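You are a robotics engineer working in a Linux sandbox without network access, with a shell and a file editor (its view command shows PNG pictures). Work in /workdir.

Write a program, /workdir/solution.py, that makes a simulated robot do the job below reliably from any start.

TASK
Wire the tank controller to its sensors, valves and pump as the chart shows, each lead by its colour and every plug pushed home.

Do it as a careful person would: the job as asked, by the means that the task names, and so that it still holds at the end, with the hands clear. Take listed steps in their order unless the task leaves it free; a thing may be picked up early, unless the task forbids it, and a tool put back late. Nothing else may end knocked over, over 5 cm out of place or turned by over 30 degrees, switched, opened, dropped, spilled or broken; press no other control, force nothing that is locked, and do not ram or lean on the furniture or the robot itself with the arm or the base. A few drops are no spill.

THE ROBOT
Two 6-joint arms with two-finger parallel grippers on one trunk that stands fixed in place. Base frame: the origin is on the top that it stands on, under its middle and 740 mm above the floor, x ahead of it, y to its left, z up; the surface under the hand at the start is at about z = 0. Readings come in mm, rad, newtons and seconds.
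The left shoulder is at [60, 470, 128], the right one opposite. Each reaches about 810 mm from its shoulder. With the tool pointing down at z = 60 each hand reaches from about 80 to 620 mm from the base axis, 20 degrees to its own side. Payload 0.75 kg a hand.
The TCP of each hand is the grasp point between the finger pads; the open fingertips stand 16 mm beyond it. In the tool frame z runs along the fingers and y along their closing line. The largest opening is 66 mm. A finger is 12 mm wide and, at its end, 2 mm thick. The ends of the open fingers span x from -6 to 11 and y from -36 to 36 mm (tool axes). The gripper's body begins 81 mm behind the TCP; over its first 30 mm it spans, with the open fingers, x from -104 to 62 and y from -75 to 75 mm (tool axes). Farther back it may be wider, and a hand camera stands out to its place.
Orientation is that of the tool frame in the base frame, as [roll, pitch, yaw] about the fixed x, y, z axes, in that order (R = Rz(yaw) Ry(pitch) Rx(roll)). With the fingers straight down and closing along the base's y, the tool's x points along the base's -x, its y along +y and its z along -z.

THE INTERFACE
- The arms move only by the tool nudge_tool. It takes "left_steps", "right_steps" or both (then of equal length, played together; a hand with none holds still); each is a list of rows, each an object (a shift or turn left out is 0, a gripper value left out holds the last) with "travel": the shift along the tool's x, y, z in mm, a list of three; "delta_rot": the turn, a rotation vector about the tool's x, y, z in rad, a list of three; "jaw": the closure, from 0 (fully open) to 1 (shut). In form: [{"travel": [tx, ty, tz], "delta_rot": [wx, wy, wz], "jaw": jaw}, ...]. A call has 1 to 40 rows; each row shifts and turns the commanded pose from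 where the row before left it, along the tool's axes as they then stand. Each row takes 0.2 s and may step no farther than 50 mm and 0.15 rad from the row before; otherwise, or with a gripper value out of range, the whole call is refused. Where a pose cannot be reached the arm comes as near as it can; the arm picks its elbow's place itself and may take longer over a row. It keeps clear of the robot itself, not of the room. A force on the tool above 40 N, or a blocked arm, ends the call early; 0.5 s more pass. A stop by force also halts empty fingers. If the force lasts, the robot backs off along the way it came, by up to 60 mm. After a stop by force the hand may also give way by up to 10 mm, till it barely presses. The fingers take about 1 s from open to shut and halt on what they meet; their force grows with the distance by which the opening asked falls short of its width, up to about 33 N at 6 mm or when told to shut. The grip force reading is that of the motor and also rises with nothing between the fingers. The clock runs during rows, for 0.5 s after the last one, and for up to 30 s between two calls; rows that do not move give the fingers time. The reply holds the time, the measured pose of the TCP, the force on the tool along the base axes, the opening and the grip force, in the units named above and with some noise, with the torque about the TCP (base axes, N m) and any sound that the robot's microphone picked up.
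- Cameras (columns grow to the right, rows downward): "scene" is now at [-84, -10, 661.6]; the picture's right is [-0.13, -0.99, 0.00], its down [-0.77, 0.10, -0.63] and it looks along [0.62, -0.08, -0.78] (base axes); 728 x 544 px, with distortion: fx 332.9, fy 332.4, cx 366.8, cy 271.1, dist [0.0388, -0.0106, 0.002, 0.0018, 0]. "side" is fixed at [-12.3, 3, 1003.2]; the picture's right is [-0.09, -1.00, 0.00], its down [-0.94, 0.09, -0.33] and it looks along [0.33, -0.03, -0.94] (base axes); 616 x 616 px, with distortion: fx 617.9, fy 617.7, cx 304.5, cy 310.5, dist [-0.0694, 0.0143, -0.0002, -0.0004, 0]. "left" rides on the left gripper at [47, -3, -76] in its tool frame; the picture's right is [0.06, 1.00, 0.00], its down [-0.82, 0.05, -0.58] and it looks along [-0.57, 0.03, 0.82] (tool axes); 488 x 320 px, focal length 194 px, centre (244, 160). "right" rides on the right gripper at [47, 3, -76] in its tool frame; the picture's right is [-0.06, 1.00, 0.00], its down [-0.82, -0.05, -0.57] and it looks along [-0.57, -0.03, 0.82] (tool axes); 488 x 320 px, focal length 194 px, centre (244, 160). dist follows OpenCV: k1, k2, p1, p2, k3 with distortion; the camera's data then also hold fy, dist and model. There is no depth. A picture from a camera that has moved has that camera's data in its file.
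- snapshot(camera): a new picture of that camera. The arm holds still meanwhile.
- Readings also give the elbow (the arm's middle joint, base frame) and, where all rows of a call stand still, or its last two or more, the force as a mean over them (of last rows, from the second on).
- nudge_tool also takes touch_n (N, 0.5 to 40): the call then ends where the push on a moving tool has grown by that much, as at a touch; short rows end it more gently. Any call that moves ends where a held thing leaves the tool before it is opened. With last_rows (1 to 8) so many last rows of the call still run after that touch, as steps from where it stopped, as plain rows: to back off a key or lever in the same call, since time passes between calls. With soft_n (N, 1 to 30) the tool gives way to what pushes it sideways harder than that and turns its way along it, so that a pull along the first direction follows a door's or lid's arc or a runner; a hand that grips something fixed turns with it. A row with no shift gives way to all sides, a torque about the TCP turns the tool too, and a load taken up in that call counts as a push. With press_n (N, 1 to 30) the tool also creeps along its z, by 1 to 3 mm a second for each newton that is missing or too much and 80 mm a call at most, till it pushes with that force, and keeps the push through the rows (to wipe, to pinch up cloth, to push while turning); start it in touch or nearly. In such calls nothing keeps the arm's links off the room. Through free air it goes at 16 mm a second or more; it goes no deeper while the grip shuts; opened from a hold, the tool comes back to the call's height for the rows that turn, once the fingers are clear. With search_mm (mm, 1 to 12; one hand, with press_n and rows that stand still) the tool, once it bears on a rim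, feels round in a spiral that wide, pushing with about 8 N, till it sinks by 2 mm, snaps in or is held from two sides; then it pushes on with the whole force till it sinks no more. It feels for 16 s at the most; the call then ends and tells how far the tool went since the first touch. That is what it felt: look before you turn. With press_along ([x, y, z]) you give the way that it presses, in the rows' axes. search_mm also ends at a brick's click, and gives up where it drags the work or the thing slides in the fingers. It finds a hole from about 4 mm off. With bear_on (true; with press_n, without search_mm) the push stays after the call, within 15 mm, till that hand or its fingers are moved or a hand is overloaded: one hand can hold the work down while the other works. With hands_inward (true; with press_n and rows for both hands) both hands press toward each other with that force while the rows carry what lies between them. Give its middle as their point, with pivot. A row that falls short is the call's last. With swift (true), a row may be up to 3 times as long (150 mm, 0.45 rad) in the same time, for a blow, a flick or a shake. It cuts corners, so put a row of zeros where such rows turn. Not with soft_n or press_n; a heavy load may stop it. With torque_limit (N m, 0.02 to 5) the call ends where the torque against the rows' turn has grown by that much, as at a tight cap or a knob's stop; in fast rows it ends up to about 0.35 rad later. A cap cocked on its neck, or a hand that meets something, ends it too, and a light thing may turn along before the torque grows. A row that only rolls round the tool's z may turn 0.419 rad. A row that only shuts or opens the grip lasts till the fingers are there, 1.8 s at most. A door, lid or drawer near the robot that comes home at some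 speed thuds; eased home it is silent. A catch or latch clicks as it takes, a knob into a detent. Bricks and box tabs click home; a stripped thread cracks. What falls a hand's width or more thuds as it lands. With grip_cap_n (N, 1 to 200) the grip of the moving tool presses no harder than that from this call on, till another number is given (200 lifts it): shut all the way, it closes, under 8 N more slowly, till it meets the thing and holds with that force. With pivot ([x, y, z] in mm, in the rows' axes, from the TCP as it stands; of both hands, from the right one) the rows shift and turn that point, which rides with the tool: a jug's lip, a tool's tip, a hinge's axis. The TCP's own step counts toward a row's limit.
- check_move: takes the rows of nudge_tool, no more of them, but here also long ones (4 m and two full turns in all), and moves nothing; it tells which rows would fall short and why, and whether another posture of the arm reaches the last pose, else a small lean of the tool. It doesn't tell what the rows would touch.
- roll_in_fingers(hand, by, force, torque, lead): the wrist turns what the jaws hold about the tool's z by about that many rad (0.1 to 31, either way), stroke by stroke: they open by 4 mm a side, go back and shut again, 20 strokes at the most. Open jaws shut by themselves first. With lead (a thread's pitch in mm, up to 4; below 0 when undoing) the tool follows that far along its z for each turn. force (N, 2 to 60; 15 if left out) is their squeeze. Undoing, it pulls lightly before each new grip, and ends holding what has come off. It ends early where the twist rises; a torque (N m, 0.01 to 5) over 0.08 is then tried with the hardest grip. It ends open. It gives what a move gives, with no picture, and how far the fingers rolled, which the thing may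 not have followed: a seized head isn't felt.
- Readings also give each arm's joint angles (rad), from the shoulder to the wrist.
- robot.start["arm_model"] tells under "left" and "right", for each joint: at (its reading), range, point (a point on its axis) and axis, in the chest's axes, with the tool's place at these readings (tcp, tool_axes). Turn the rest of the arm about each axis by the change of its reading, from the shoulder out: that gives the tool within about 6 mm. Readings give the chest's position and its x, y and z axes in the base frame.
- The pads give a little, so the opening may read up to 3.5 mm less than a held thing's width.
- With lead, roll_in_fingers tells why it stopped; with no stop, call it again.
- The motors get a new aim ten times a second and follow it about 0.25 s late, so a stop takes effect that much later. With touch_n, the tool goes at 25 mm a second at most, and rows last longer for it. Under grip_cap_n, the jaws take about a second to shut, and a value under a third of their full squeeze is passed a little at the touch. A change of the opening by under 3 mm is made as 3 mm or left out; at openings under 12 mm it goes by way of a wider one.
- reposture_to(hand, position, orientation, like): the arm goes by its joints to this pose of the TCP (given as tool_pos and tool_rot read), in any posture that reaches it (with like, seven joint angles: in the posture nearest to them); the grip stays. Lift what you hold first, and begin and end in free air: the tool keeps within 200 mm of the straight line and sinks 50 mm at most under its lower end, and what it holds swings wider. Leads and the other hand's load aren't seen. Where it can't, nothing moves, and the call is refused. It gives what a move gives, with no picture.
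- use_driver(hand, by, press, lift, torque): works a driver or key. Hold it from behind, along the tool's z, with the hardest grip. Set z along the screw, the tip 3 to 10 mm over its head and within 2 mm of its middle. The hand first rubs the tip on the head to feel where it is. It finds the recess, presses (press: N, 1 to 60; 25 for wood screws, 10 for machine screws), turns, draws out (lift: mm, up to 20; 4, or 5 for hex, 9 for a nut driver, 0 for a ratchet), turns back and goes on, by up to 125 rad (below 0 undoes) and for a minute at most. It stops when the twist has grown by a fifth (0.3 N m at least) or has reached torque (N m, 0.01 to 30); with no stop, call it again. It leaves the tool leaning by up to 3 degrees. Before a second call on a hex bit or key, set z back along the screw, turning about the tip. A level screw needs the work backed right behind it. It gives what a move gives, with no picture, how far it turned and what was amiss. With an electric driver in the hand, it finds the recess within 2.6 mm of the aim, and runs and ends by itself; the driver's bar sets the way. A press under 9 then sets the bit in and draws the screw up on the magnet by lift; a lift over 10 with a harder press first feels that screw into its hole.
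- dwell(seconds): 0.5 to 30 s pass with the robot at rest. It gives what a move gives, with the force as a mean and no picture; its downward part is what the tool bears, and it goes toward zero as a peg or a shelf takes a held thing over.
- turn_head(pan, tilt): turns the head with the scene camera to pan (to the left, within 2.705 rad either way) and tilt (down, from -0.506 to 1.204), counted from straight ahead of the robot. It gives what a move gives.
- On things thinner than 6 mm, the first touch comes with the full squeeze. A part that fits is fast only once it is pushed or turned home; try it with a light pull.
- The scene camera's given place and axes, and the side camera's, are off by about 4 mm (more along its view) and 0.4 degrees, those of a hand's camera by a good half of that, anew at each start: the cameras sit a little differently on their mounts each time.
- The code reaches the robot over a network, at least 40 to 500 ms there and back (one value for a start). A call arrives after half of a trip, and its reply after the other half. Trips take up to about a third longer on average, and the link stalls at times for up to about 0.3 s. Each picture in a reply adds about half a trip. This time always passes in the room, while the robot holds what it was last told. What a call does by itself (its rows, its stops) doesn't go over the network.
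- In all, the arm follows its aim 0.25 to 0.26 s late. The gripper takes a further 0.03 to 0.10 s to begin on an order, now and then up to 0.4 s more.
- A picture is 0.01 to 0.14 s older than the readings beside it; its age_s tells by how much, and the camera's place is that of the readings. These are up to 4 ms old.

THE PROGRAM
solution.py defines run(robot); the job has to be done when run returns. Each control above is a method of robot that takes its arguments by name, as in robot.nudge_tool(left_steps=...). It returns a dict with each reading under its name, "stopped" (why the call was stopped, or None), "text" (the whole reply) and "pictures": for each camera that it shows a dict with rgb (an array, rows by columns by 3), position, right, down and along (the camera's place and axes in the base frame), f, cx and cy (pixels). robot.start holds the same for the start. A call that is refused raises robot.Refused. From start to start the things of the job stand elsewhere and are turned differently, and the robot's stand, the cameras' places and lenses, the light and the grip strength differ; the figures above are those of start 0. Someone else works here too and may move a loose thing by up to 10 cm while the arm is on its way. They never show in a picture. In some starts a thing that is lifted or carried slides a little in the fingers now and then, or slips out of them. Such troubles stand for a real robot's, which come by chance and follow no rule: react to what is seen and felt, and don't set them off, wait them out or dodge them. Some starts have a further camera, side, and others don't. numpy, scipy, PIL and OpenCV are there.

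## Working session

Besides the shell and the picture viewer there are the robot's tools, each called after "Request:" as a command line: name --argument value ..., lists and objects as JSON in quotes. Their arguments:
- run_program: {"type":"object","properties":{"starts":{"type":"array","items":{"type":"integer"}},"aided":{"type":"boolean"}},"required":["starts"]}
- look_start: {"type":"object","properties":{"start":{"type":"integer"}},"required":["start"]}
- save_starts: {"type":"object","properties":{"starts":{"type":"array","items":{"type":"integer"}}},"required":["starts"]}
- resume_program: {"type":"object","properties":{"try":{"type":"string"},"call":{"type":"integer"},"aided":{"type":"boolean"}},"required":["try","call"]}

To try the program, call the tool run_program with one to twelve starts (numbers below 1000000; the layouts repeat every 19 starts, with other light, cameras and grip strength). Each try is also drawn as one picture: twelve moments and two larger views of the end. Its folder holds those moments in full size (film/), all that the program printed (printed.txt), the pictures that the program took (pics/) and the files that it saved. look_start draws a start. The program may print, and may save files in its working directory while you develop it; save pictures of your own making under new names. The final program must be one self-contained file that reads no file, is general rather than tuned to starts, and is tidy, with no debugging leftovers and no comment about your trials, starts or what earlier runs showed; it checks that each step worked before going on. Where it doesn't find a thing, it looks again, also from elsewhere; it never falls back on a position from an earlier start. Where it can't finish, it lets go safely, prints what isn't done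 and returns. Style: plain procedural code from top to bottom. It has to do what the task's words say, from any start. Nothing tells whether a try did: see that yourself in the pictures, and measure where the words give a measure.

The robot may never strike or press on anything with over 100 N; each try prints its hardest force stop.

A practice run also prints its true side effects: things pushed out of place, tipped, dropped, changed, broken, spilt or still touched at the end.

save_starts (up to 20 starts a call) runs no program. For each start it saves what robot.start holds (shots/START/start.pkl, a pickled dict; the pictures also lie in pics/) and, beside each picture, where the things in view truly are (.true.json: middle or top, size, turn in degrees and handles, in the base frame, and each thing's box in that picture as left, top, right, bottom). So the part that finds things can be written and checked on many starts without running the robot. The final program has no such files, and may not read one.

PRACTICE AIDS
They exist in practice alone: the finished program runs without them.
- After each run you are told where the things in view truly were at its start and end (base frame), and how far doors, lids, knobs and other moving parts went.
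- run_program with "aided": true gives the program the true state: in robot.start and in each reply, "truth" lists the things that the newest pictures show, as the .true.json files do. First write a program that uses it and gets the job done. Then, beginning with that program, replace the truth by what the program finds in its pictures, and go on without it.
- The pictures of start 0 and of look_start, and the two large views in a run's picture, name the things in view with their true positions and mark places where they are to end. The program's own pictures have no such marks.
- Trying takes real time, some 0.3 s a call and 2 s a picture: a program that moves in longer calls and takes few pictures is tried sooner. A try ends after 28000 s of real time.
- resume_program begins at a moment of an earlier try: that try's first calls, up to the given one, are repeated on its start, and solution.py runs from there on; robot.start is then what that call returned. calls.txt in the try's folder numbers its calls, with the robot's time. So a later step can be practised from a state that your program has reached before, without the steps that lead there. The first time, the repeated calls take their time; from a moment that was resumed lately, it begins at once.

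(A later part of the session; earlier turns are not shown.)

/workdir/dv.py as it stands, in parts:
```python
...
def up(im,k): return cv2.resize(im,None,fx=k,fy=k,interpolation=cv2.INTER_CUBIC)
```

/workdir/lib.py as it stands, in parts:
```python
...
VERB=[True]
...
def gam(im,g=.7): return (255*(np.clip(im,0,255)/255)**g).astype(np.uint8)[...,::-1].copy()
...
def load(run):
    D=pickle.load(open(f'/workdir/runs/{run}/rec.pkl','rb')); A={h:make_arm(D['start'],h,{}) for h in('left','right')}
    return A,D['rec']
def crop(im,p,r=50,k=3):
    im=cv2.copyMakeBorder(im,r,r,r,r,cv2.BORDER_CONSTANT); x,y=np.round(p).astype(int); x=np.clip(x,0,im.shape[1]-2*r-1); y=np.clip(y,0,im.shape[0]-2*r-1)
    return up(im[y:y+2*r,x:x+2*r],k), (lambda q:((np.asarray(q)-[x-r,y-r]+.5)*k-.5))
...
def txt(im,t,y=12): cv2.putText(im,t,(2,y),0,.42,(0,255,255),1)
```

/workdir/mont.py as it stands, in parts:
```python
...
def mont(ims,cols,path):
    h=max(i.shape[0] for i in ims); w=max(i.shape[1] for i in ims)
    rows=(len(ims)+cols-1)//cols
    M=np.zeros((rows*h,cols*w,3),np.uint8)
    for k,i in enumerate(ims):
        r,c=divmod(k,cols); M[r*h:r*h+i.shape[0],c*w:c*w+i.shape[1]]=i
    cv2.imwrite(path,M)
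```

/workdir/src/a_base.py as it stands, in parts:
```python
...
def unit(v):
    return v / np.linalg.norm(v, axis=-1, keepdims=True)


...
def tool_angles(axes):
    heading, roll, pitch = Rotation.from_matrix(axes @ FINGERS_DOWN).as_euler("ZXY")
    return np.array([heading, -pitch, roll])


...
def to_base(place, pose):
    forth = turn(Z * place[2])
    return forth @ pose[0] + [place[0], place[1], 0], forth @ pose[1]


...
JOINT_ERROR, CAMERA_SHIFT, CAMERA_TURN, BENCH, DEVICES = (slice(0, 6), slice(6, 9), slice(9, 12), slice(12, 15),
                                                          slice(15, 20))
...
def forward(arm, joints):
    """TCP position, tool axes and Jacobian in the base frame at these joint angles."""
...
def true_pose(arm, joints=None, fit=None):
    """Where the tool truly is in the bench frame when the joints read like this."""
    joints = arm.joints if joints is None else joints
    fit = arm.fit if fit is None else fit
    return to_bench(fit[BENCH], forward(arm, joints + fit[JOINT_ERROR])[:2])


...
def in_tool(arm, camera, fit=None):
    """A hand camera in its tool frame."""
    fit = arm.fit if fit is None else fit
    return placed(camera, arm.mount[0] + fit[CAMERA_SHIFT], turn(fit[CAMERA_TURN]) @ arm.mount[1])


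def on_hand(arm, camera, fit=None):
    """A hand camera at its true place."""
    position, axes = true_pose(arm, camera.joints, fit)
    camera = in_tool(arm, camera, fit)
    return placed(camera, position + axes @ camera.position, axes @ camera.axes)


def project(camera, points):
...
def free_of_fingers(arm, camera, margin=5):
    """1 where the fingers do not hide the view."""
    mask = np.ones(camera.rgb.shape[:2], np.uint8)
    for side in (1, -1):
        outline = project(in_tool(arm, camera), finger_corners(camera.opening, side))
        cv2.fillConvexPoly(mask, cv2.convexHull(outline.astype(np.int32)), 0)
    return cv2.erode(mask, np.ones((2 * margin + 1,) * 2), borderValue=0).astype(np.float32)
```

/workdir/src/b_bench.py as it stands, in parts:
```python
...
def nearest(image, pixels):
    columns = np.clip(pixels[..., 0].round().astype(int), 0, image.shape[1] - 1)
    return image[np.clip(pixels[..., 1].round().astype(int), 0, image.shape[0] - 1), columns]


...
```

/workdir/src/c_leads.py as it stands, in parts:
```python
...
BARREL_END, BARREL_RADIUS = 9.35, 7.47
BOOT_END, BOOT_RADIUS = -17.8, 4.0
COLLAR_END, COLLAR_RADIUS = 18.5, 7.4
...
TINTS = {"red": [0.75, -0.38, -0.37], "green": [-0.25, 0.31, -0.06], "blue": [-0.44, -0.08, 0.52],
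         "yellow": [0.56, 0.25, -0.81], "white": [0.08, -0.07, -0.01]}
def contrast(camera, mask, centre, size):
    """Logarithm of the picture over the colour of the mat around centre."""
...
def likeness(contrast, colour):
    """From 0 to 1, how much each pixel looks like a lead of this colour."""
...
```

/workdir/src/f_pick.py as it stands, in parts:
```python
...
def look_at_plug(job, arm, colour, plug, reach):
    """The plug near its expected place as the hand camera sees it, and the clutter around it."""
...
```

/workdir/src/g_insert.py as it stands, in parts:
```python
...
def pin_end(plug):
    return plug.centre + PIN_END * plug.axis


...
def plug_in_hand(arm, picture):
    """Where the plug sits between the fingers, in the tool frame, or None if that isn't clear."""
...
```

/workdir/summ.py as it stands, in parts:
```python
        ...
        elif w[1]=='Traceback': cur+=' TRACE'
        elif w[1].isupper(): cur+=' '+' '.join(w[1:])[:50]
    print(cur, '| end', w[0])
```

View /workdir/runs/016_start0/film.png

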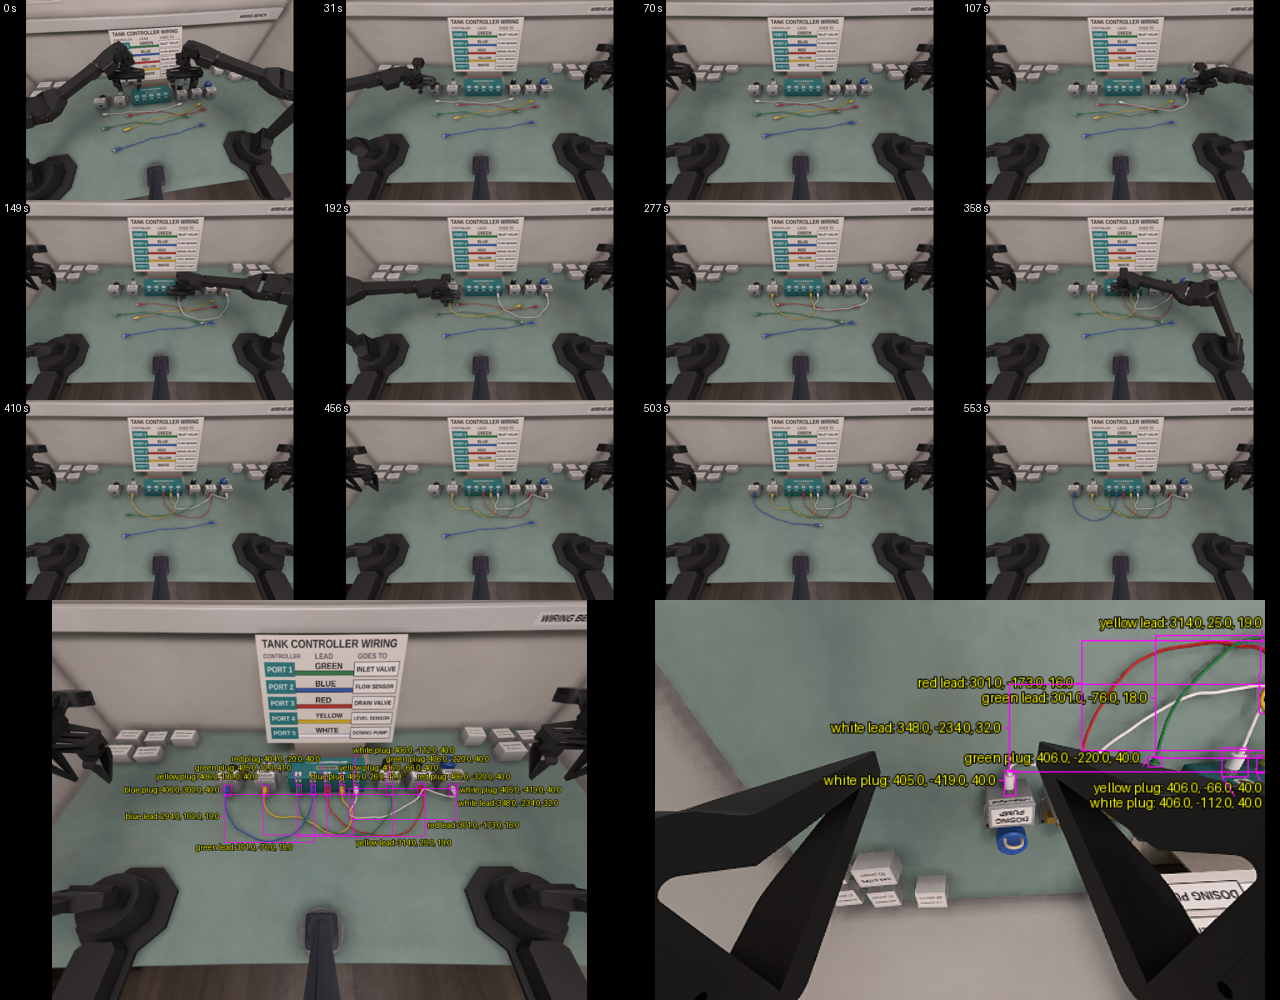

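```bash
cd /workdir; sed -i "s/print(cur, '| end', w\[0\])/print(cur)/; s/elif w\[1\].isupper()/elif w[1].isupper() and w[1]!='TEXT'/" summ.py; python3 summ.py 016 14 16 | cut -c1-420; cat > t12.py <<'E'
exec(open('lib.py').read())
np.set_printoptions(precision=1)
for s in (0,16):
    A,R=load(f'016_start{s}')
    for r in R:
        if r['kind']=='home':
            a=A[r['arm']]; a.fit=r['fit']; w=to_base(a.fit[BENCH],(r['place']-14*X,np.eye(3)))[0]
            def near(T): 
                T=[x for x in T if x['name']==r['colour']+' plug']; 
                if not T: return None
                t=min(T,key=lambda x:np.linalg.norm(x['centre']-w)); return (t['centre'][0],t['centre'][2],t['tilt'])
            seq=[near(q['truth']) for q in R if q['t']>=r['t'] and q.get('truth') and q['kind'] in('home','scene')and (q is r or q['kind']=='scene')]
            VERB[0]=False; a.holding=r['holding']; h=plug_in_hand(a,r['camera']); P,Rr=true_pose(a,r['camera'].joints)
            print(s,r['colour'],r['socket'],'pic depth',None if h is None else (P+Rr@pin_end(h)-r['place']).round(1),[x for k,x in enumerate(seq) if k==0 or x!=seq[k-1]])
E
python3 t12.py
```

```text
== 016_start14
  70 whi 9: w14.0 h19/.57 h15/.88 TROUBLE(the white plug has shifted in the fingers) LAY
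 106 whi 9: w13.6 h14/.85 s1 e(0.2,0.2) 10>3.3 18>7.9*
 143 whi 4: w14.0 h8/.82 s2 e(-0.5,-0.4) 10>2.9 18>6.9*
 185 red 8: w13.6 h14/.88 s4 e(-0.1,-2.0) 10>3.6 18>8.5*
 230 red 2: w13.6 h14/.96 s1 e(-0.1,-0.7) 10>2.6 18>4.2 STOPb 24>8.2*
 272 gre 7: w13.6 h12/.87 s7 e(-0.0,-1.5) 10>3.2 18>5.2 24>8.9*
 323 gre 0: w13.6 h14/.88 s1 e(0.3,-0.7) 10>2.3 18>3.7 24>4.2 STOPb 29>8.3*
 368 blu 5: w13.6 h14/.84 s4 e(0.5,-0.7) 10>3.2 18>4.8 24>8.3*
 414 blu 1: w13.6 h14/.91 s7 e(-1.3,1.0) 10>1.3 MISS h15/.88 s1 e(0.3,-0.0) 10>2.0 18>3.7 24>8.3*
 478 yel 6: w13.6 h14/.94 s1 e(0.4,1.5) 10>4.1 18>8.5*
 519 yel 3: w13.6 h23/.43 h32/.90 s7 e(0.0,0.4) 10>3.2 18>8.0*
== 016_start16
  59 yel 6: w13.3 h14/.96 s1 e(0.1,-0.6) 10>4.1 18>8.3*
  92 yel 3: w13.3 h14/.94 s1 e(0.2,0.1) 10>3.4 18>8.2*
 126 whi 9: w13.3 h15/.90 s1 e(-0.5,-0.5) 10>3.2 18>8.1*
 158 whi 4: w13.3 h15/.90 s4 e(-0.6,0.5) 10>3.0 18>7.7*
 200 red 8: w13.3 h13/.90 s5 e(-0.5,0.2) 10>5.3 18>9.2*
 236 red 2: w13.7 h14/.79 s7 e(15.4,-8.6) 10>-0.5 MISS h13/.79 s7 e(10.5,-3.7) 10>-0.3 MISS h13/.78 s7 e(9.9,-3.7) 10>0.1 MISS h11/.75 s7 e(8.5,-3.0) 10>-0.7 MISS h10/.81 s7 e(5.2,-1.7) 10>-0.6 MISS TROUBLE(the red plug does not go into its socket) LAY
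 334 red 2: w13.3 h14/.81 s7 e(0.1,0.4) 10>4.0 18>7.9*
 371 gre 7: w13.3 h14/.90 s3 e(-0.2,-0.5) 10>5.1 18>9.4*
 406 gre 0: w13.7 h14/.88 s7 e(-0.1,0.4) 10>1.9 18>3.7 24>8.2*
 445 blu 5: w13.3 h14/.82 s1 e(-0.0,0.4) 10>3.6 18>7.7*
 477 blu 1: w13.3 h14/.93 s2 e(-0.1,0.5) 10>2.6 18>4.8 24>5.9 STOPb 29>5.4 STOPb 34>6.9 MISS h16/.87 s3 e(0.3,-0.9) 10>2.9 18>4.4 24>5.2 STOPb 29>5.3 STOPb 34>5.6 MISS h10/.88 s1 e(-0.0,-0.2) 10>2.5 18>4.2 24>4.8 STOPb 29>4.6 STOPb 34>6.8 MISS h9/.88 TROUBLE(the blue plug has shifted in the fingers) LAY
 552 blu 1: w13.3 h16/.87 s2 e(-0.3,0.4) 10>3.0 18>4.6 24>5.2 STOPb 29>6.4 STOPb 34>6.8 MISS h11/.93 s2 e(-0.1,-0.6) 10>2.3 18>4.1 24>5.2 STOPb 29>3.8 STOPb 34>4.2 MISS h5/.88 TRACE
0 white 9 pic depth [ 8.7 -0.2  1. ] [(405.0, 40.0, 91), (405.0, 40.0, 89)]
0 white 4 pic depth [7.3 0.2 1.8] [(406.0, 40.0, 91)]
0 yellow 6 pic depth [ 8.   0.3 -0.5] [(406.0, 40.0, 89), (406.0, 40.0, 90), (406.0, 40.0, 91)]
0 yellow 3 pic depth [ 7.2 -0.3  1.2] [(406.0, 40.0, 91), (406.0, 40.0, 90)]
0 red 8 pic depth None [(406.0, 40.0, 89), (406.0, 40.0, 91)]
0 red 2 pic depth [6.4 0.1 0.8] [(404.0, 40.0, 89)]
0 green 7 pic depth [ 9.1 -0.1  0.2] [(406.0, 40.0, 89), (406.0, 40.0, 90)]
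0 green 0 pic depth [ 7.  -0.4  3.6] [(405.0, 41.0, 87), (405.0, 41.0, 88)]
0 blue 5 pic depth [ 9.1  0.5 -0.4] [(406.0, 40.0, 89), (406.0, 40.0, 90)]
0 blue 1 pic depth [7.6 0.1 0.6] [(405.0, 41.0, 87)]
16 yellow 6 pic depth [7.4 0.5 1.1] [(356.0, 40.0, 90), (353.0, 40.0, 91), (353.0, 40.0, 89), (353.0, 40.0, 90), (353.0, 40.0, 91)]
16 yellow 3 pic depth [ 7.1 -0.1  1.3] [(356.0, 40.0, 90), (356.0, 40.0, 91)]
16 white 9 pic depth [ 7.9 -0.1  1. ] [(356.0, 40.0, 91)]
16 white 4 pic depth [ 7.5 -0.1  1. ] [(356.0, 40.0, 90)]
16 red 8 pic depth [ 9.3 -0.3 -0.8] [(355.0, 41.0, 87), (355.0, 40.0, 90), (355.0, 40.0, 91)]
16 red 2 pic depth [ 8.2 -0.6  1. ] [(356.0, 40.0, 90), (356.0, 40.0, 91)]
16 green 7 pic depth [ 8.9  0.1 -0.6] [(356.0, 40.0, 89), (356.0, 40.0, 90)]
16 green 0 pic depth [ 7.6 -0.5  1.4] [(356.0, 40.0, 90)]
16 blue 5 pic depth [ 7.6 -0.1 -0. ] [(355.0, 40.0, 89), (355.0, 40.0, 91)]
```

```bash
cd /workdir; L=runs/016_start16/log.txt; awk '$1>82 && $1<93' $L | cut -c1-170; echo; awk '$1>477 && $1<512' $L | grep -v "settle\|grasp" | cut -c1-170; cat > t13.py <<'E'
exec(open('lib.py').read())
np.set_printoptions(precision=1)
A,R=load('016_start16')
for r in R:
    if r.get('truth') and 80<r['t']<130: print(r['t'],r['kind'],[(x['centre'],x['tilt']) for x in r['truth'] if x['name']=='yellow plug'])
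for r in R:
    if r['kind']=='move' and 497<r['t']<503: print(r['t'],r['arm'],r['joints'])
E
python3 t13.py
```

```text
  82.5     10N [ 4.1  0.2 -0.6] F [-12.3   3.    1. ] w 13.7 
  84.7    TEXT ['heard: snap']
  84.7     push 18 [ 8.3  0.4 -0.4] F [-2.8  0.  -1.9] w 13.3 SNAP
  85.5     relaxed [ 8.4  0.4 -0.4] F [-0.4  1.7 -2.7] w 13.3 SNAP
  92.1 connect yellow 3 [(array([-156., -216.,    7.]), -84, np.float64(0.84))]
  92.1   grasp {'lean': 0.26, 'roll': 0.0, 'along': 0.0, 'opening': 28.0, 'floor': 0.0, 'flip': 0.0, 'cost': 0.0}

 482.4   seen blue [-221.   -72.4    7.5] -97.5 rough 0.98 fit 0.82 tilt 1.5 [-0.  -0.9  0. ]
 484.0   seen blue [-221.3  -72.1    7.5] -97.3 rough 0.99 fit 0.76 tilt 0.7 [0.7 1.8 0. ]
 486.8   down [ 0.9 -0.4  0.8]
 489.2   holding 13.3 [ 3.  -0.  10.7] 14.2
 495.4   in hand [ 2.3 -0.7 13.3] lean 14.5 yaw -0.5 score 0.74 0.93 tip [-24.   -0.9  20.2]
 495.4   socket [0.3 0.2 0. ] 46 1.0
 500.0     entry [-0.1 -0.1  0.5] F [-3.8  3.   2.1] w 13.3 
 501.2     10N [2.6 0.  0.9] F [-13.9   5.9   0.4] w 13.3 
 503.2     push 18 [ 4.8 -0.1  0.7] F [-8.4  0.9  3.1] w 13.3 
 505.2     push 24 [ 5.9 -0.1  0.7] F [-7.  -1.2  4. ] w 13.3 
 506.8 STOPPED stopped in row 6 (left hand): the arm was blocked; the commanded pose is now the measured one
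 506.8     push 29 [ 5.4 -0.4  1. ] F [-1.   0.   3.2] w 13.7 
 508.5 STOPPED stopped in row 6 (left hand): the arm was blocked; the commanded pose is now the measured one
 508.5     push 34 [ 6.9 -0.4  1.2] F [0.6 0.  2.2] w 13.7 
 509.2     relaxed [ 6.7 -0.4  1.2] F [ 0.9 -4.   5.1] w 13.7 
 509.2   MISS
 510.8   in hand [ 3.7 -0.7 12.7] lean 16.3 yaw -0.0 score 0.73 0.87 tip [-22.4  -0.7  20.4]
 510.8   socket [ 0.6  0.1 -0.2] 33 0.97
85.5 home [([356.0, 280.0, 40.0], 90), ([217.0, -140.0, 8.0], 90)]
92.1 scene [([356.0, 280.0, 40.0], 90), ([217.0, -140.0, 8.0], 90)]
97.8 plug [([356.0, 280.0, 40.0], 90), ([217.0, -140.0, 8.0], 90)]
99.5 plug [([356.0, 280.0, 40.0], 90), ([217.0, -140.0, 8.0], 90)]
110.5 hold [([356.0, 280.0, 40.0], 90), ([324.0, 33.0, 37.0], 89)]
113.1 before [([356.0, 280.0, 40.0], 90), ([344.0, 34.0, 39.0], 89)]
118.3 home [([356.0, 280.0, 40.0], 90), ([356.0, 34.0, 40.0], 90)]
126.7 scene [([356.0, 280.0, 40.0], 90), ([356.0, 34.0, 40.0], 90)]
126.7 scene [([356.0, 280.0, 40.0], 90), ([356.0, 34.0, 40.0], 90)]
498.0 left [ 1.   0.3  1.8 -0.3  0.9  1.1]
498.7 left [ 1.   0.3  1.8 -0.3  0.9  1.1]
500.0 left [ 1.   0.3  1.7 -0.3  0.9  1.1]
```

```bash
cd /workdir; cat > t13.py <<'E'
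exec(open('lib.py').read())
np.set_printoptions(precision=1)
A,R=load('016_start16'); last=None; ims=[]
for r in R:
    if r.get('truth') and r['t']>120:
        v=[(x['centre'],x['tilt']) for x in r['truth'] if x['name']=='yellow plug']
        if v!=last and len(v)==2: print(r['t'],r['kind'],v); last=v
for r in R:
    if 'camera' in r and 236<r['t']<275 and len(ims)<6: 
        im=gam(r['camera'].rgb); 
        if r['kind']=='scene': im=up(im[200:360,260:504],2)
        else: im=im[::-1,::-1].copy()
        txt(im,'%s %.0f'%(r['kind'],r['t'])); ims.append(im)
mont(ims,3,'v/a.png')
E
python3 t13.py | head -12; awk '$1>236 && $1<275' runs/016_start16/log.txt | cut -c1-150
```

```text
126.7 scene [([356.0, 280.0, 40.0], 90), ([356.0, 34.0, 40.0], 90)]
253.4 hold [([355.0, 278.0, 40.0], 89), ([356.0, 34.0, 40.0], 90)]
264.2 before [([355.0, 278.0, 40.0], 90), ([356.0, 34.0, 40.0], 90)]
279.0 before [([355.0, 277.0, 40.0], 90), ([356.0, 34.0, 40.0], 90)]
284.0 hold [([355.0, 278.0, 40.0], 90), ([356.0, 34.0, 40.0], 90)]
292.4 before [([354.0, 277.0, 40.0], 90), ([356.0, 34.0, 40.0], 90)]
334.4 scene [([353.0, 279.0, 40.0], 91), ([356.0, 34.0, 40.0], 90)]
350.2 hold [([353.0, 277.0, 40.0], 91), ([356.0, 34.0, 40.0], 90)]
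358.2 before [([353.0, 277.0, 40.0], 90), ([356.0, 34.0, 40.0], 90)]
371.2 scene [([353.0, 279.0, 40.0], 89), ([356.0, 34.0, 40.0], 90)]
431.0 before [([353.0, 279.0, 40.0], 90), ([356.0, 34.0, 40.0], 91)]
540.2 miss [([353.0, 279.0, 40.0], 91), ([356.0, 34.0, 40.0], 91)]
 236.6 connect red 2 [(array([-108.,  126.,    7.]), 87, np.float64(0.54))]
 236.6   grasp {'lean': 0.26, 'roll': 0.0, 'along': 0.0, 'opening': 28.0, 'floor': 0.0, 'flip': 0.0, 'cost': 0.0}
 241.1   seen red [-101.9  120.9    7.5] 82.1 rough 0.65 fit 0.69 tilt 0.1 [ 1.1 -0.1  0. ]
 241.1   grasp {'lean': 0.26, 'roll': 0.0, 'along': 0.0, 'opening': 28.0, 'floor': 0.0, 'flip': 0.0, 'cost': 0.0}
 242.8   seen red [-101.9  121.4    7.5] 83.4 rough 0.69 fit 0.71 tilt 0.3 [ 0.5 -2.1  0. ]
 242.8   grasp {'lean': 0.26, 'roll': 0.0, 'along': 0.0, 'opening': 28.0, 'floor': 0.0, 'flip': 0.0, 'cost': 0.0}
 244.2   settle [0.1 0.5 0.6]
 245.6   down [-1.  -1.   2.1]
 247.7   holding 13.7 [ 2.  -0.  12.3] 14.5
 253.4   in hand [-0.  -0.8 13.6] lean 14.1 yaw -0.0 score 0.54 0.79 tip [-26.4  -0.8  20.2]
 253.4   socket [-0.  0. -0.] 0 0.0
 257.4   settle [  3.1  21.7 -10.9]
 258.4   settle [  3.   21.3 -10.7]
 259.4   settle [  3.   20.6 -10.5]
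 260.3   settle [  2.9  20.3 -10.2]
 261.3   settle [ 2.8 20.  -9.3]
 262.3   settle [ 2.8 19.7 -8.9]
 263.3   settle [ 2.8 18.9 -8.1]
 266.5     entry [-0.5 15.4 -8.6] F [-16.2  30.9   1.4] w 13.7 
 267.7     10N [-0.5 15.8 -8.7] F [-26.1  27.6   2.6] w 13.7 
 268.5     relaxed [-0.6 17.5 -8.9] F [-5.9  9.3 -1.1] w 13.7 
 268.5   MISS
 270.0   in hand [ 0.  -0.8 13.9] lean 13.2 yaw -0.7 score 0.54 0.79 tip [-26.5  -1.2  20.1]
 270.0   socket [ 0.  -0.1  0. ] 4 1.0
 273.4   settle [ 3.2 14.9 -4.9]
 274.3   settle [ 3.2 14.5 -4.5]
```

View /workdir/v/a.png

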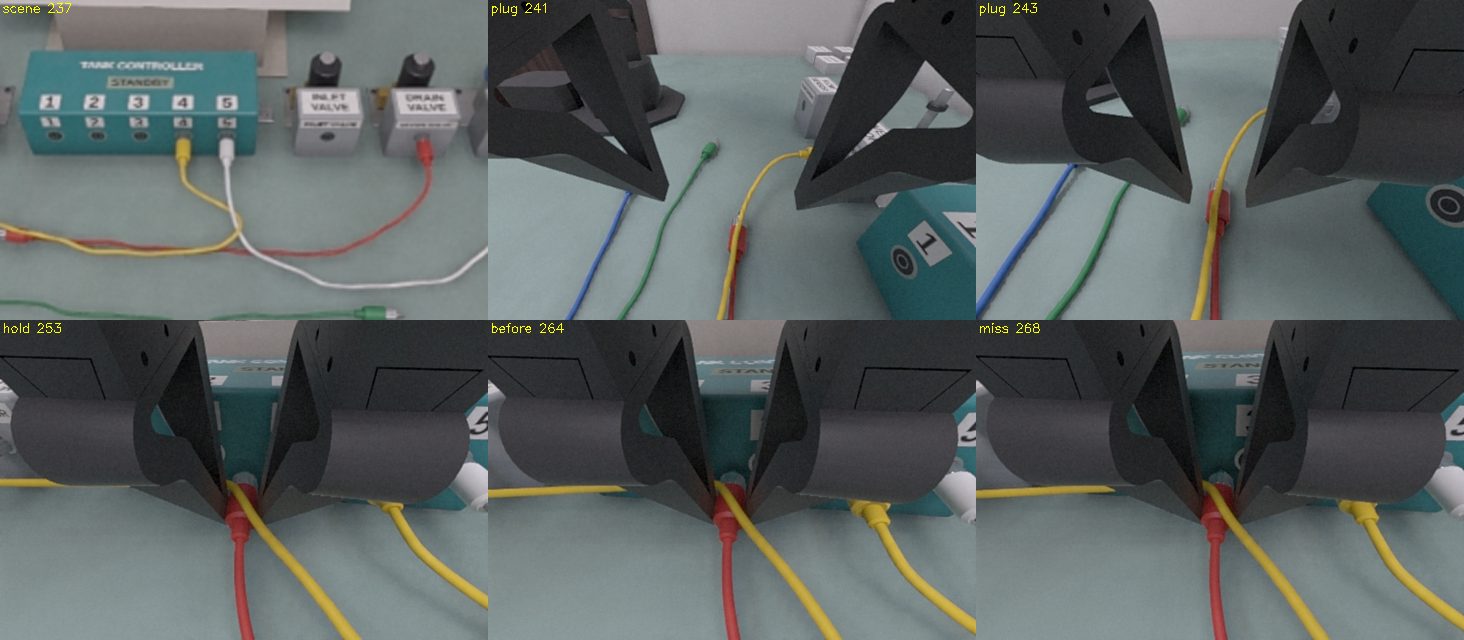

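```bash
cd /workdir; cat > t13.py <<'E'
exec(open('lib.py').read())
np.set_printoptions(precision=1)
A,R=load('016_start16'); ims=[]
for r in R:
    if r['kind'] in('before','miss') and r['t']>490:
        a=A[r['arm']]; a.fit=r['fit']; P,Rr=true_pose(a,r['camera'].joints); a.holding=r['holding']; VERB[0]=False; h=plug_in_hand(a,r['camera']) or a.holding
        print(r['t'],r['kind'],[(x['centre'],x['tilt'],x['yaw']) for x in r['truth'] if x['name']=='blue plug' and x['centre'][1]<200],h.centre,(P+Rr@pin_end(h)-r['place']),np.degrees(Rr@h.axis)[1:],np.degrees(tool_angles(Rr)))
        if len(ims)<6: im,g=crop(gam(r['camera'].rgb),project(in_tool(a,r['camera']),h.centre),60,3); im=im[::-1,::-1].copy(); txt(im,'%s %.0f'%(r['kind'],r['t'])); ims.append(im)
mont(ims,6,'v/a.png')
E
python3 t13.py | head -12; grep -h "push\|10N\|STOP" runs/016_start16/log.txt | awk '$1>510' | cut -c1-120
```

```text
498.7 before [([343.0, 127.0, 40.0], 88, 37.0)] [ 2.5 -0.8 12.9] [-4.7  1.  -0. ] [ 0.1 -0.6] [ 0.6 14.3  0.5]
509.2 miss [([352.0, 126.0, 41.0], 86, 23.0)] [ 3.7 -0.8 11.5] [ 4.4 -0.1  2.9] [0.8 0.5] [ 0.8 14.2  0.2]
515.2 before [([343.0, 126.0, 40.0], 88, 41.0)] [ 3.9 -0.7 12.4] [-4.4 -0.  -0.4] [-0.3 -0.6] [-0.  16.1  0.1]
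525.7 miss [([352.0, 126.0, 38.0], 94, 161.0)] [ 5.  -0.8 11.7] [ 3.5 -0.1  1.3] [0.3 4.8] [ 0.4 16.   0.1]
529.7 before [([343.0, 126.0, 40.0], 89, 47.0)] [ 4.6 -0.8 12.1] [-4.2  0.3 -0.5] [-0.2 -0.2] [ 0.2 10.3  0.1]
540.2 miss [([352.0, 126.0, 40.0], 89, 55.0)] [ 6.8 -0.8 11.2] [4.3 0.  0.9] [0.8 0.7] [ 0.7 10.2  0.6]
570.3 before [([343.0, 126.0, 40.0], 89, 41.0)] [-0.7 -0.7 13. ] [-4.1  0.8 -0.1] [ 0.3 -0.2] [ 0.5 16.4  0.3]
580.8 miss [([352.0, 125.0, 39.0], 93, 135.0)] [ 1.  -0.8 12.1] [3.8 0.1 0.6] [1.5 4.2] [ 1.  16.   0.1]
586.1 before [([344.0, 126.0, 40.0], 88, 64.0)] [ 0.7 -0.7 12.5] [-3.8  0.  -0.9] [-0.1 -0.5] [-0.1 10.9 -0. ]
596.6 miss [([351.0, 126.0, 39.0], 94, 146.0)] [ 1.5 -0.7 11.5] [2.9 0.2 0.8] [-0.6  4.2] [-0.6 10.5  0.9]
 517.7     10N [ 2.9  0.4 -0.8] F [-14.5   6.7   2. ] w 13.3 
 519.7     push 18 [ 4.4  0.2 -0.7] F [-9.4  3.2  2.5] w 13.3 
 521.7     push 24 [ 5.2  0.2 -1.1] F [-9.7  2.4  6.3] w 13.3 
 523.3 STOPPED stopped in row 5 (left hand): the arm was blocked; the commanded pose is now the measured one
 523.3     push 29 [ 5.3  0.  -1.6] F [-1.8  0.6  2.7] w 13.7 
 524.9 STOPPED stopped in row 6 (left hand): the arm was blocked; the commanded pose is now the measured one
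 524.9     push 34 [ 5.6 -0.2 -1.8] F [ 1.1 -1.7  2.1] w 13.3 
 532.2     10N [2.5 0.3 0.1] F [-14.5   6.1   0.1] w 13.3 
 534.2     push 18 [4.2 0.  0.1] F [-11.    4.8   2.2] w 13.3 
 536.2     push 24 [4.8 0.1 0.2] F [-10.5   3.    4.5] w 13.3 
 537.7 STOPPED stopped in row 5 (left hand): the arm was blocked; the commanded pose is now the measured one
 537.7     push 29 [ 4.6 -0.1 -0. ] F [ 1.  -0.8  1.6] w 13.3 
 539.4 STOPPED stopped in row 6 (left hand): the arm was blocked; the commanded pose is now the measured one
 539.4     push 34 [ 6.8 -0.  -0.1] F [ 1.3 -0.4  1.5] w 13.7 
 572.8     10N [ 3.  -0.   0.6] F [-13.5   4.9   1.6] w 13.3 
 574.8     push 18 [ 4.6 -0.1  0.5] F [-10.7   4.   -0.4] w 13.3 
 576.8     push 24 [ 5.2 -0.2  0.4] F [-10.1   1.8   0.5] w 13.3 
 578.3 STOPPED stopped in row 5 (left hand): the arm was blocked; the commanded pose is now the measured one
 578.3     push 29 [ 6.4 -0.8 -1.4] F [-0.9  1.8  2.4] w 13.3 
 580.0 STOPPED stopped in row 6 (left hand): the arm was blocked; the commanded pose is now the measured one
 580.0     push 34 [ 6.8 -0.8 -1.7] F [ 0.  -0.5  1.3] w 13.3 
 588.6     10N [ 2.3  0.3 -0.6] F [-13.1   3.2  -0.5] w 13.3 
 590.6     push 18 [ 4.1  0.2 -0.6] F [-8.7 -0.1  4. ] w 13.3 
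 592.5     push 24 [ 5.2  0.2 -1.3] F [-7.5 -3.   5. ] w 13.7 
 594.1 STOPPED stopped in row 5 (left hand): the arm was blocked; the commanded pose is now the measured one
 594.1     push 29 [ 3.8 -0.1 -1.8] F [-0.1 -0.5  0.4] w 13.7 
 595.8 STOPPED stopped in row 6 (left hand): the arm was blocked; the commanded pose is now the measured one
 595.8     push 34 [ 4.2  0.1 -2.2] F [ 1.8 -0.3 -1. ] w 13.7 
```

View /workdir/v/a.png

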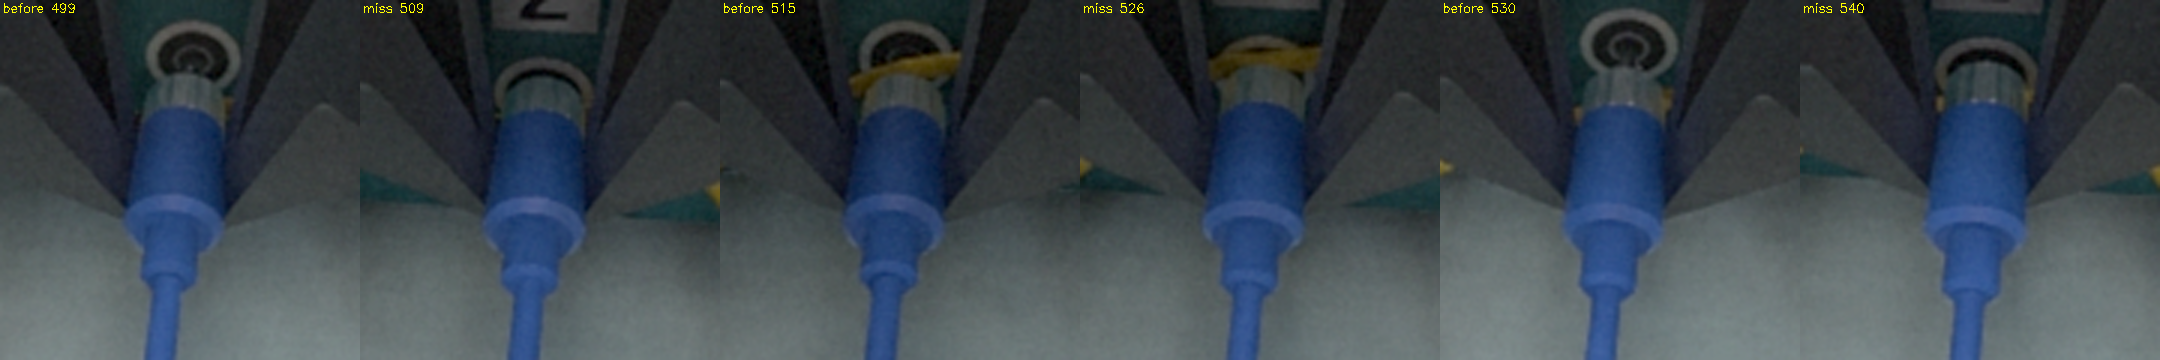

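```bash
cd /workdir; cat > t13.py <<'E'
exec(open('lib.py').read())
np.set_printoptions(precision=1,sign=' ')
for s,t0,t1 in((0,136,147),(0,434,448),(1,436,448)):
    A,R=load(f'016_start{s}'); last=None
    for m in R:
        if m['kind']=='move':
            if t0<m['t']<t1:
                a=A[m['arm']]; P,Rr,J=forward(a,m['path'][-1]); P2,R2,_=forward(a,m['joints']); tip=np.array([-24,0,17.]); e=P2+R2@tip-P-Rr@tip
                f=lambda v:' '.join('%5.1f'%x for x in v*1e3)
                print(m['arm'][0],len(m['path']),'want',f(m['path'][-1]-m['before']),'|dcmd',f(m['commands'][-1]-last),'|got',f(m['joints']-m['before']),'|e',e)
            last=m['commands'][-1]
    print(m['joints'])
E
python3 t13.py
```

```text
r 1 want  -1.1  -3.3   5.5  -0.1 -13.3  -1.6 |dcmd  -0.6  -1.6   2.0  -0.1  -8.2  -0.8 |got  -1.9  -2.6   1.7   0.8  -3.1  -2.3 |e [-0.4 -1.   0.5]
r 1 want   0.7  -0.7   3.8  -0.9 -10.3   0.7 |dcmd   0.4  -0.3   1.9  -2.5  -2.0   0.4 |got  -0.2  -0.1  -0.6   0.1   0.7  -0.3 |e [-0.3 -1.   0.7]
r 1 want   0.9  -0.6   4.4  -1.0 -10.9   1.0 |dcmd   5.3  -0.0   2.0  -0.5  -2.0   5.7 |got  -0.5  -0.6   0.3   1.3  -1.1   0.8 |e [-0.2 -0.9  0.9]
r 1 want   1.4   0.0   4.1  -2.3  -9.8   0.2 |dcmd   0.7  -0.0   2.0  -1.1  -2.0   0.1 |got   2.8  -0.8   9.0  -3.1 -16.6   1.1 |e [-0.5  0.4 -0.9]
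r 1 want  -1.3   0.8  -4.9   0.8   6.8  -1.0 |dcmd  -6.0   0.0 -20.5   4.1  12.2  -5.8 |got  -0.4  -0.8  -7.9   2.5   9.9  -2.6 |e [-0.2  0.9  1.6]
r 1 want  -0.9   1.6   3.0  -1.7  -3.1   1.6 |dcmd  -0.4  29.1  18.5  -3.7 -10.2   5.8 |got   0.2   5.5   4.0  -5.5  -7.5  10.9 |e [ 0.3  0.  -2. ]
r 3 want  -9.3   6.0 -17.7   5.3  10.0 -19.0 |dcmd  -8.8   7.9 -33.7   4.3  14.3 -14.7 |got  -2.3   8.2 -21.0   8.9  18.5 -11.0 |e [-3.5  1.9 -0.5]Traceback (most recent call last):
  File "/workdir/t13.py", line 12, in <module>
    print(m['joints'])
          ~^^^^^^^^^^
KeyError: 'joints'
```

```bash
cd /workdir; python3 - <<'E'
s=open('src/c_leads.py').read()
s+='''

def cover(camera, shades, plug, colour):
    """The share of a plug's near side that other leads lie across; white doesn't count on the bright collar."""
    along, across = np.array(list(product(np.arange(BOOT_END + 2, COLLAR_END, 1.5), (-0.5, 0, 0.5)))).T
    side = unit(np.cross(plug.axis, camera.position - plug.centre))
    outward = across[:, None] * side + 0.85 * np.cross(side, plug.axis)
    radius = np.where(along < -BARREL_END, BOOT_RADIUS, BARREL_RADIUS)
    seen = nearest(shades, project(camera, plug.centre + along[:, None] * plug.axis + radius[:, None] * outward))
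    others = [likeness(seen, other) * (other != "white" or along < BARREL_END - 2) for other in TINTS if other != colour]
    return np.mean(np.max(others, 0) > 0.5)
'''
open('src/c_leads.py','w').write(s)
E
cat > t14.py <<'E'
exec(open('lib.py').read())
np.set_printoptions(precision=1); VERB[0]=False; ims=[]; Z_=0
for s in (0,1,14,16):
    A,R=load(f'016_start{s}')
    for r in R:
        if r['kind'] in('plug','hold'):
            a=A[r['arm']]; a.fit=r['fit']; pic=r['camera']; c=on_hand(a,pic); mask=free_of_fingers(a,pic,1)
            if r['kind']=='plug':
                hand_picture=lambda j,a_:pic
                try: p,_=look_at_plug(None,a,r['colour'],r['expected'],70 if pic.opening>40 else 25)
                except Trouble: continue
            else:
                a.holding=r['holding']; h=plug_in_hand(a,pic) or a.holding; P,Rr=true_pose(a,pic.joints); p=Record(centre=P+Rr@h.centre,axis=Rr@h.axis)
            v=cover(c,contrast(c,mask,p.centre,70),p,r['colour'])
            if v>0.015:
                print(s,r['t'],r['kind'],r['colour'],round(v,2))
                im,g=crop(gam(c.rgb),project(c,p.centre),40,3); im=im[::-1,::-1].copy(); txt(im,'%d %d %.2f'%(s,r['t'],v)); ims.append(im)
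            else: Z_+=1
print(Z_); mont(ims[:24],8,'v/a.png')
E
python3 t14.py | tail -3
```

```text
16 340.4 plug red 0.25
16 350.2 hold red 0.28
131
```

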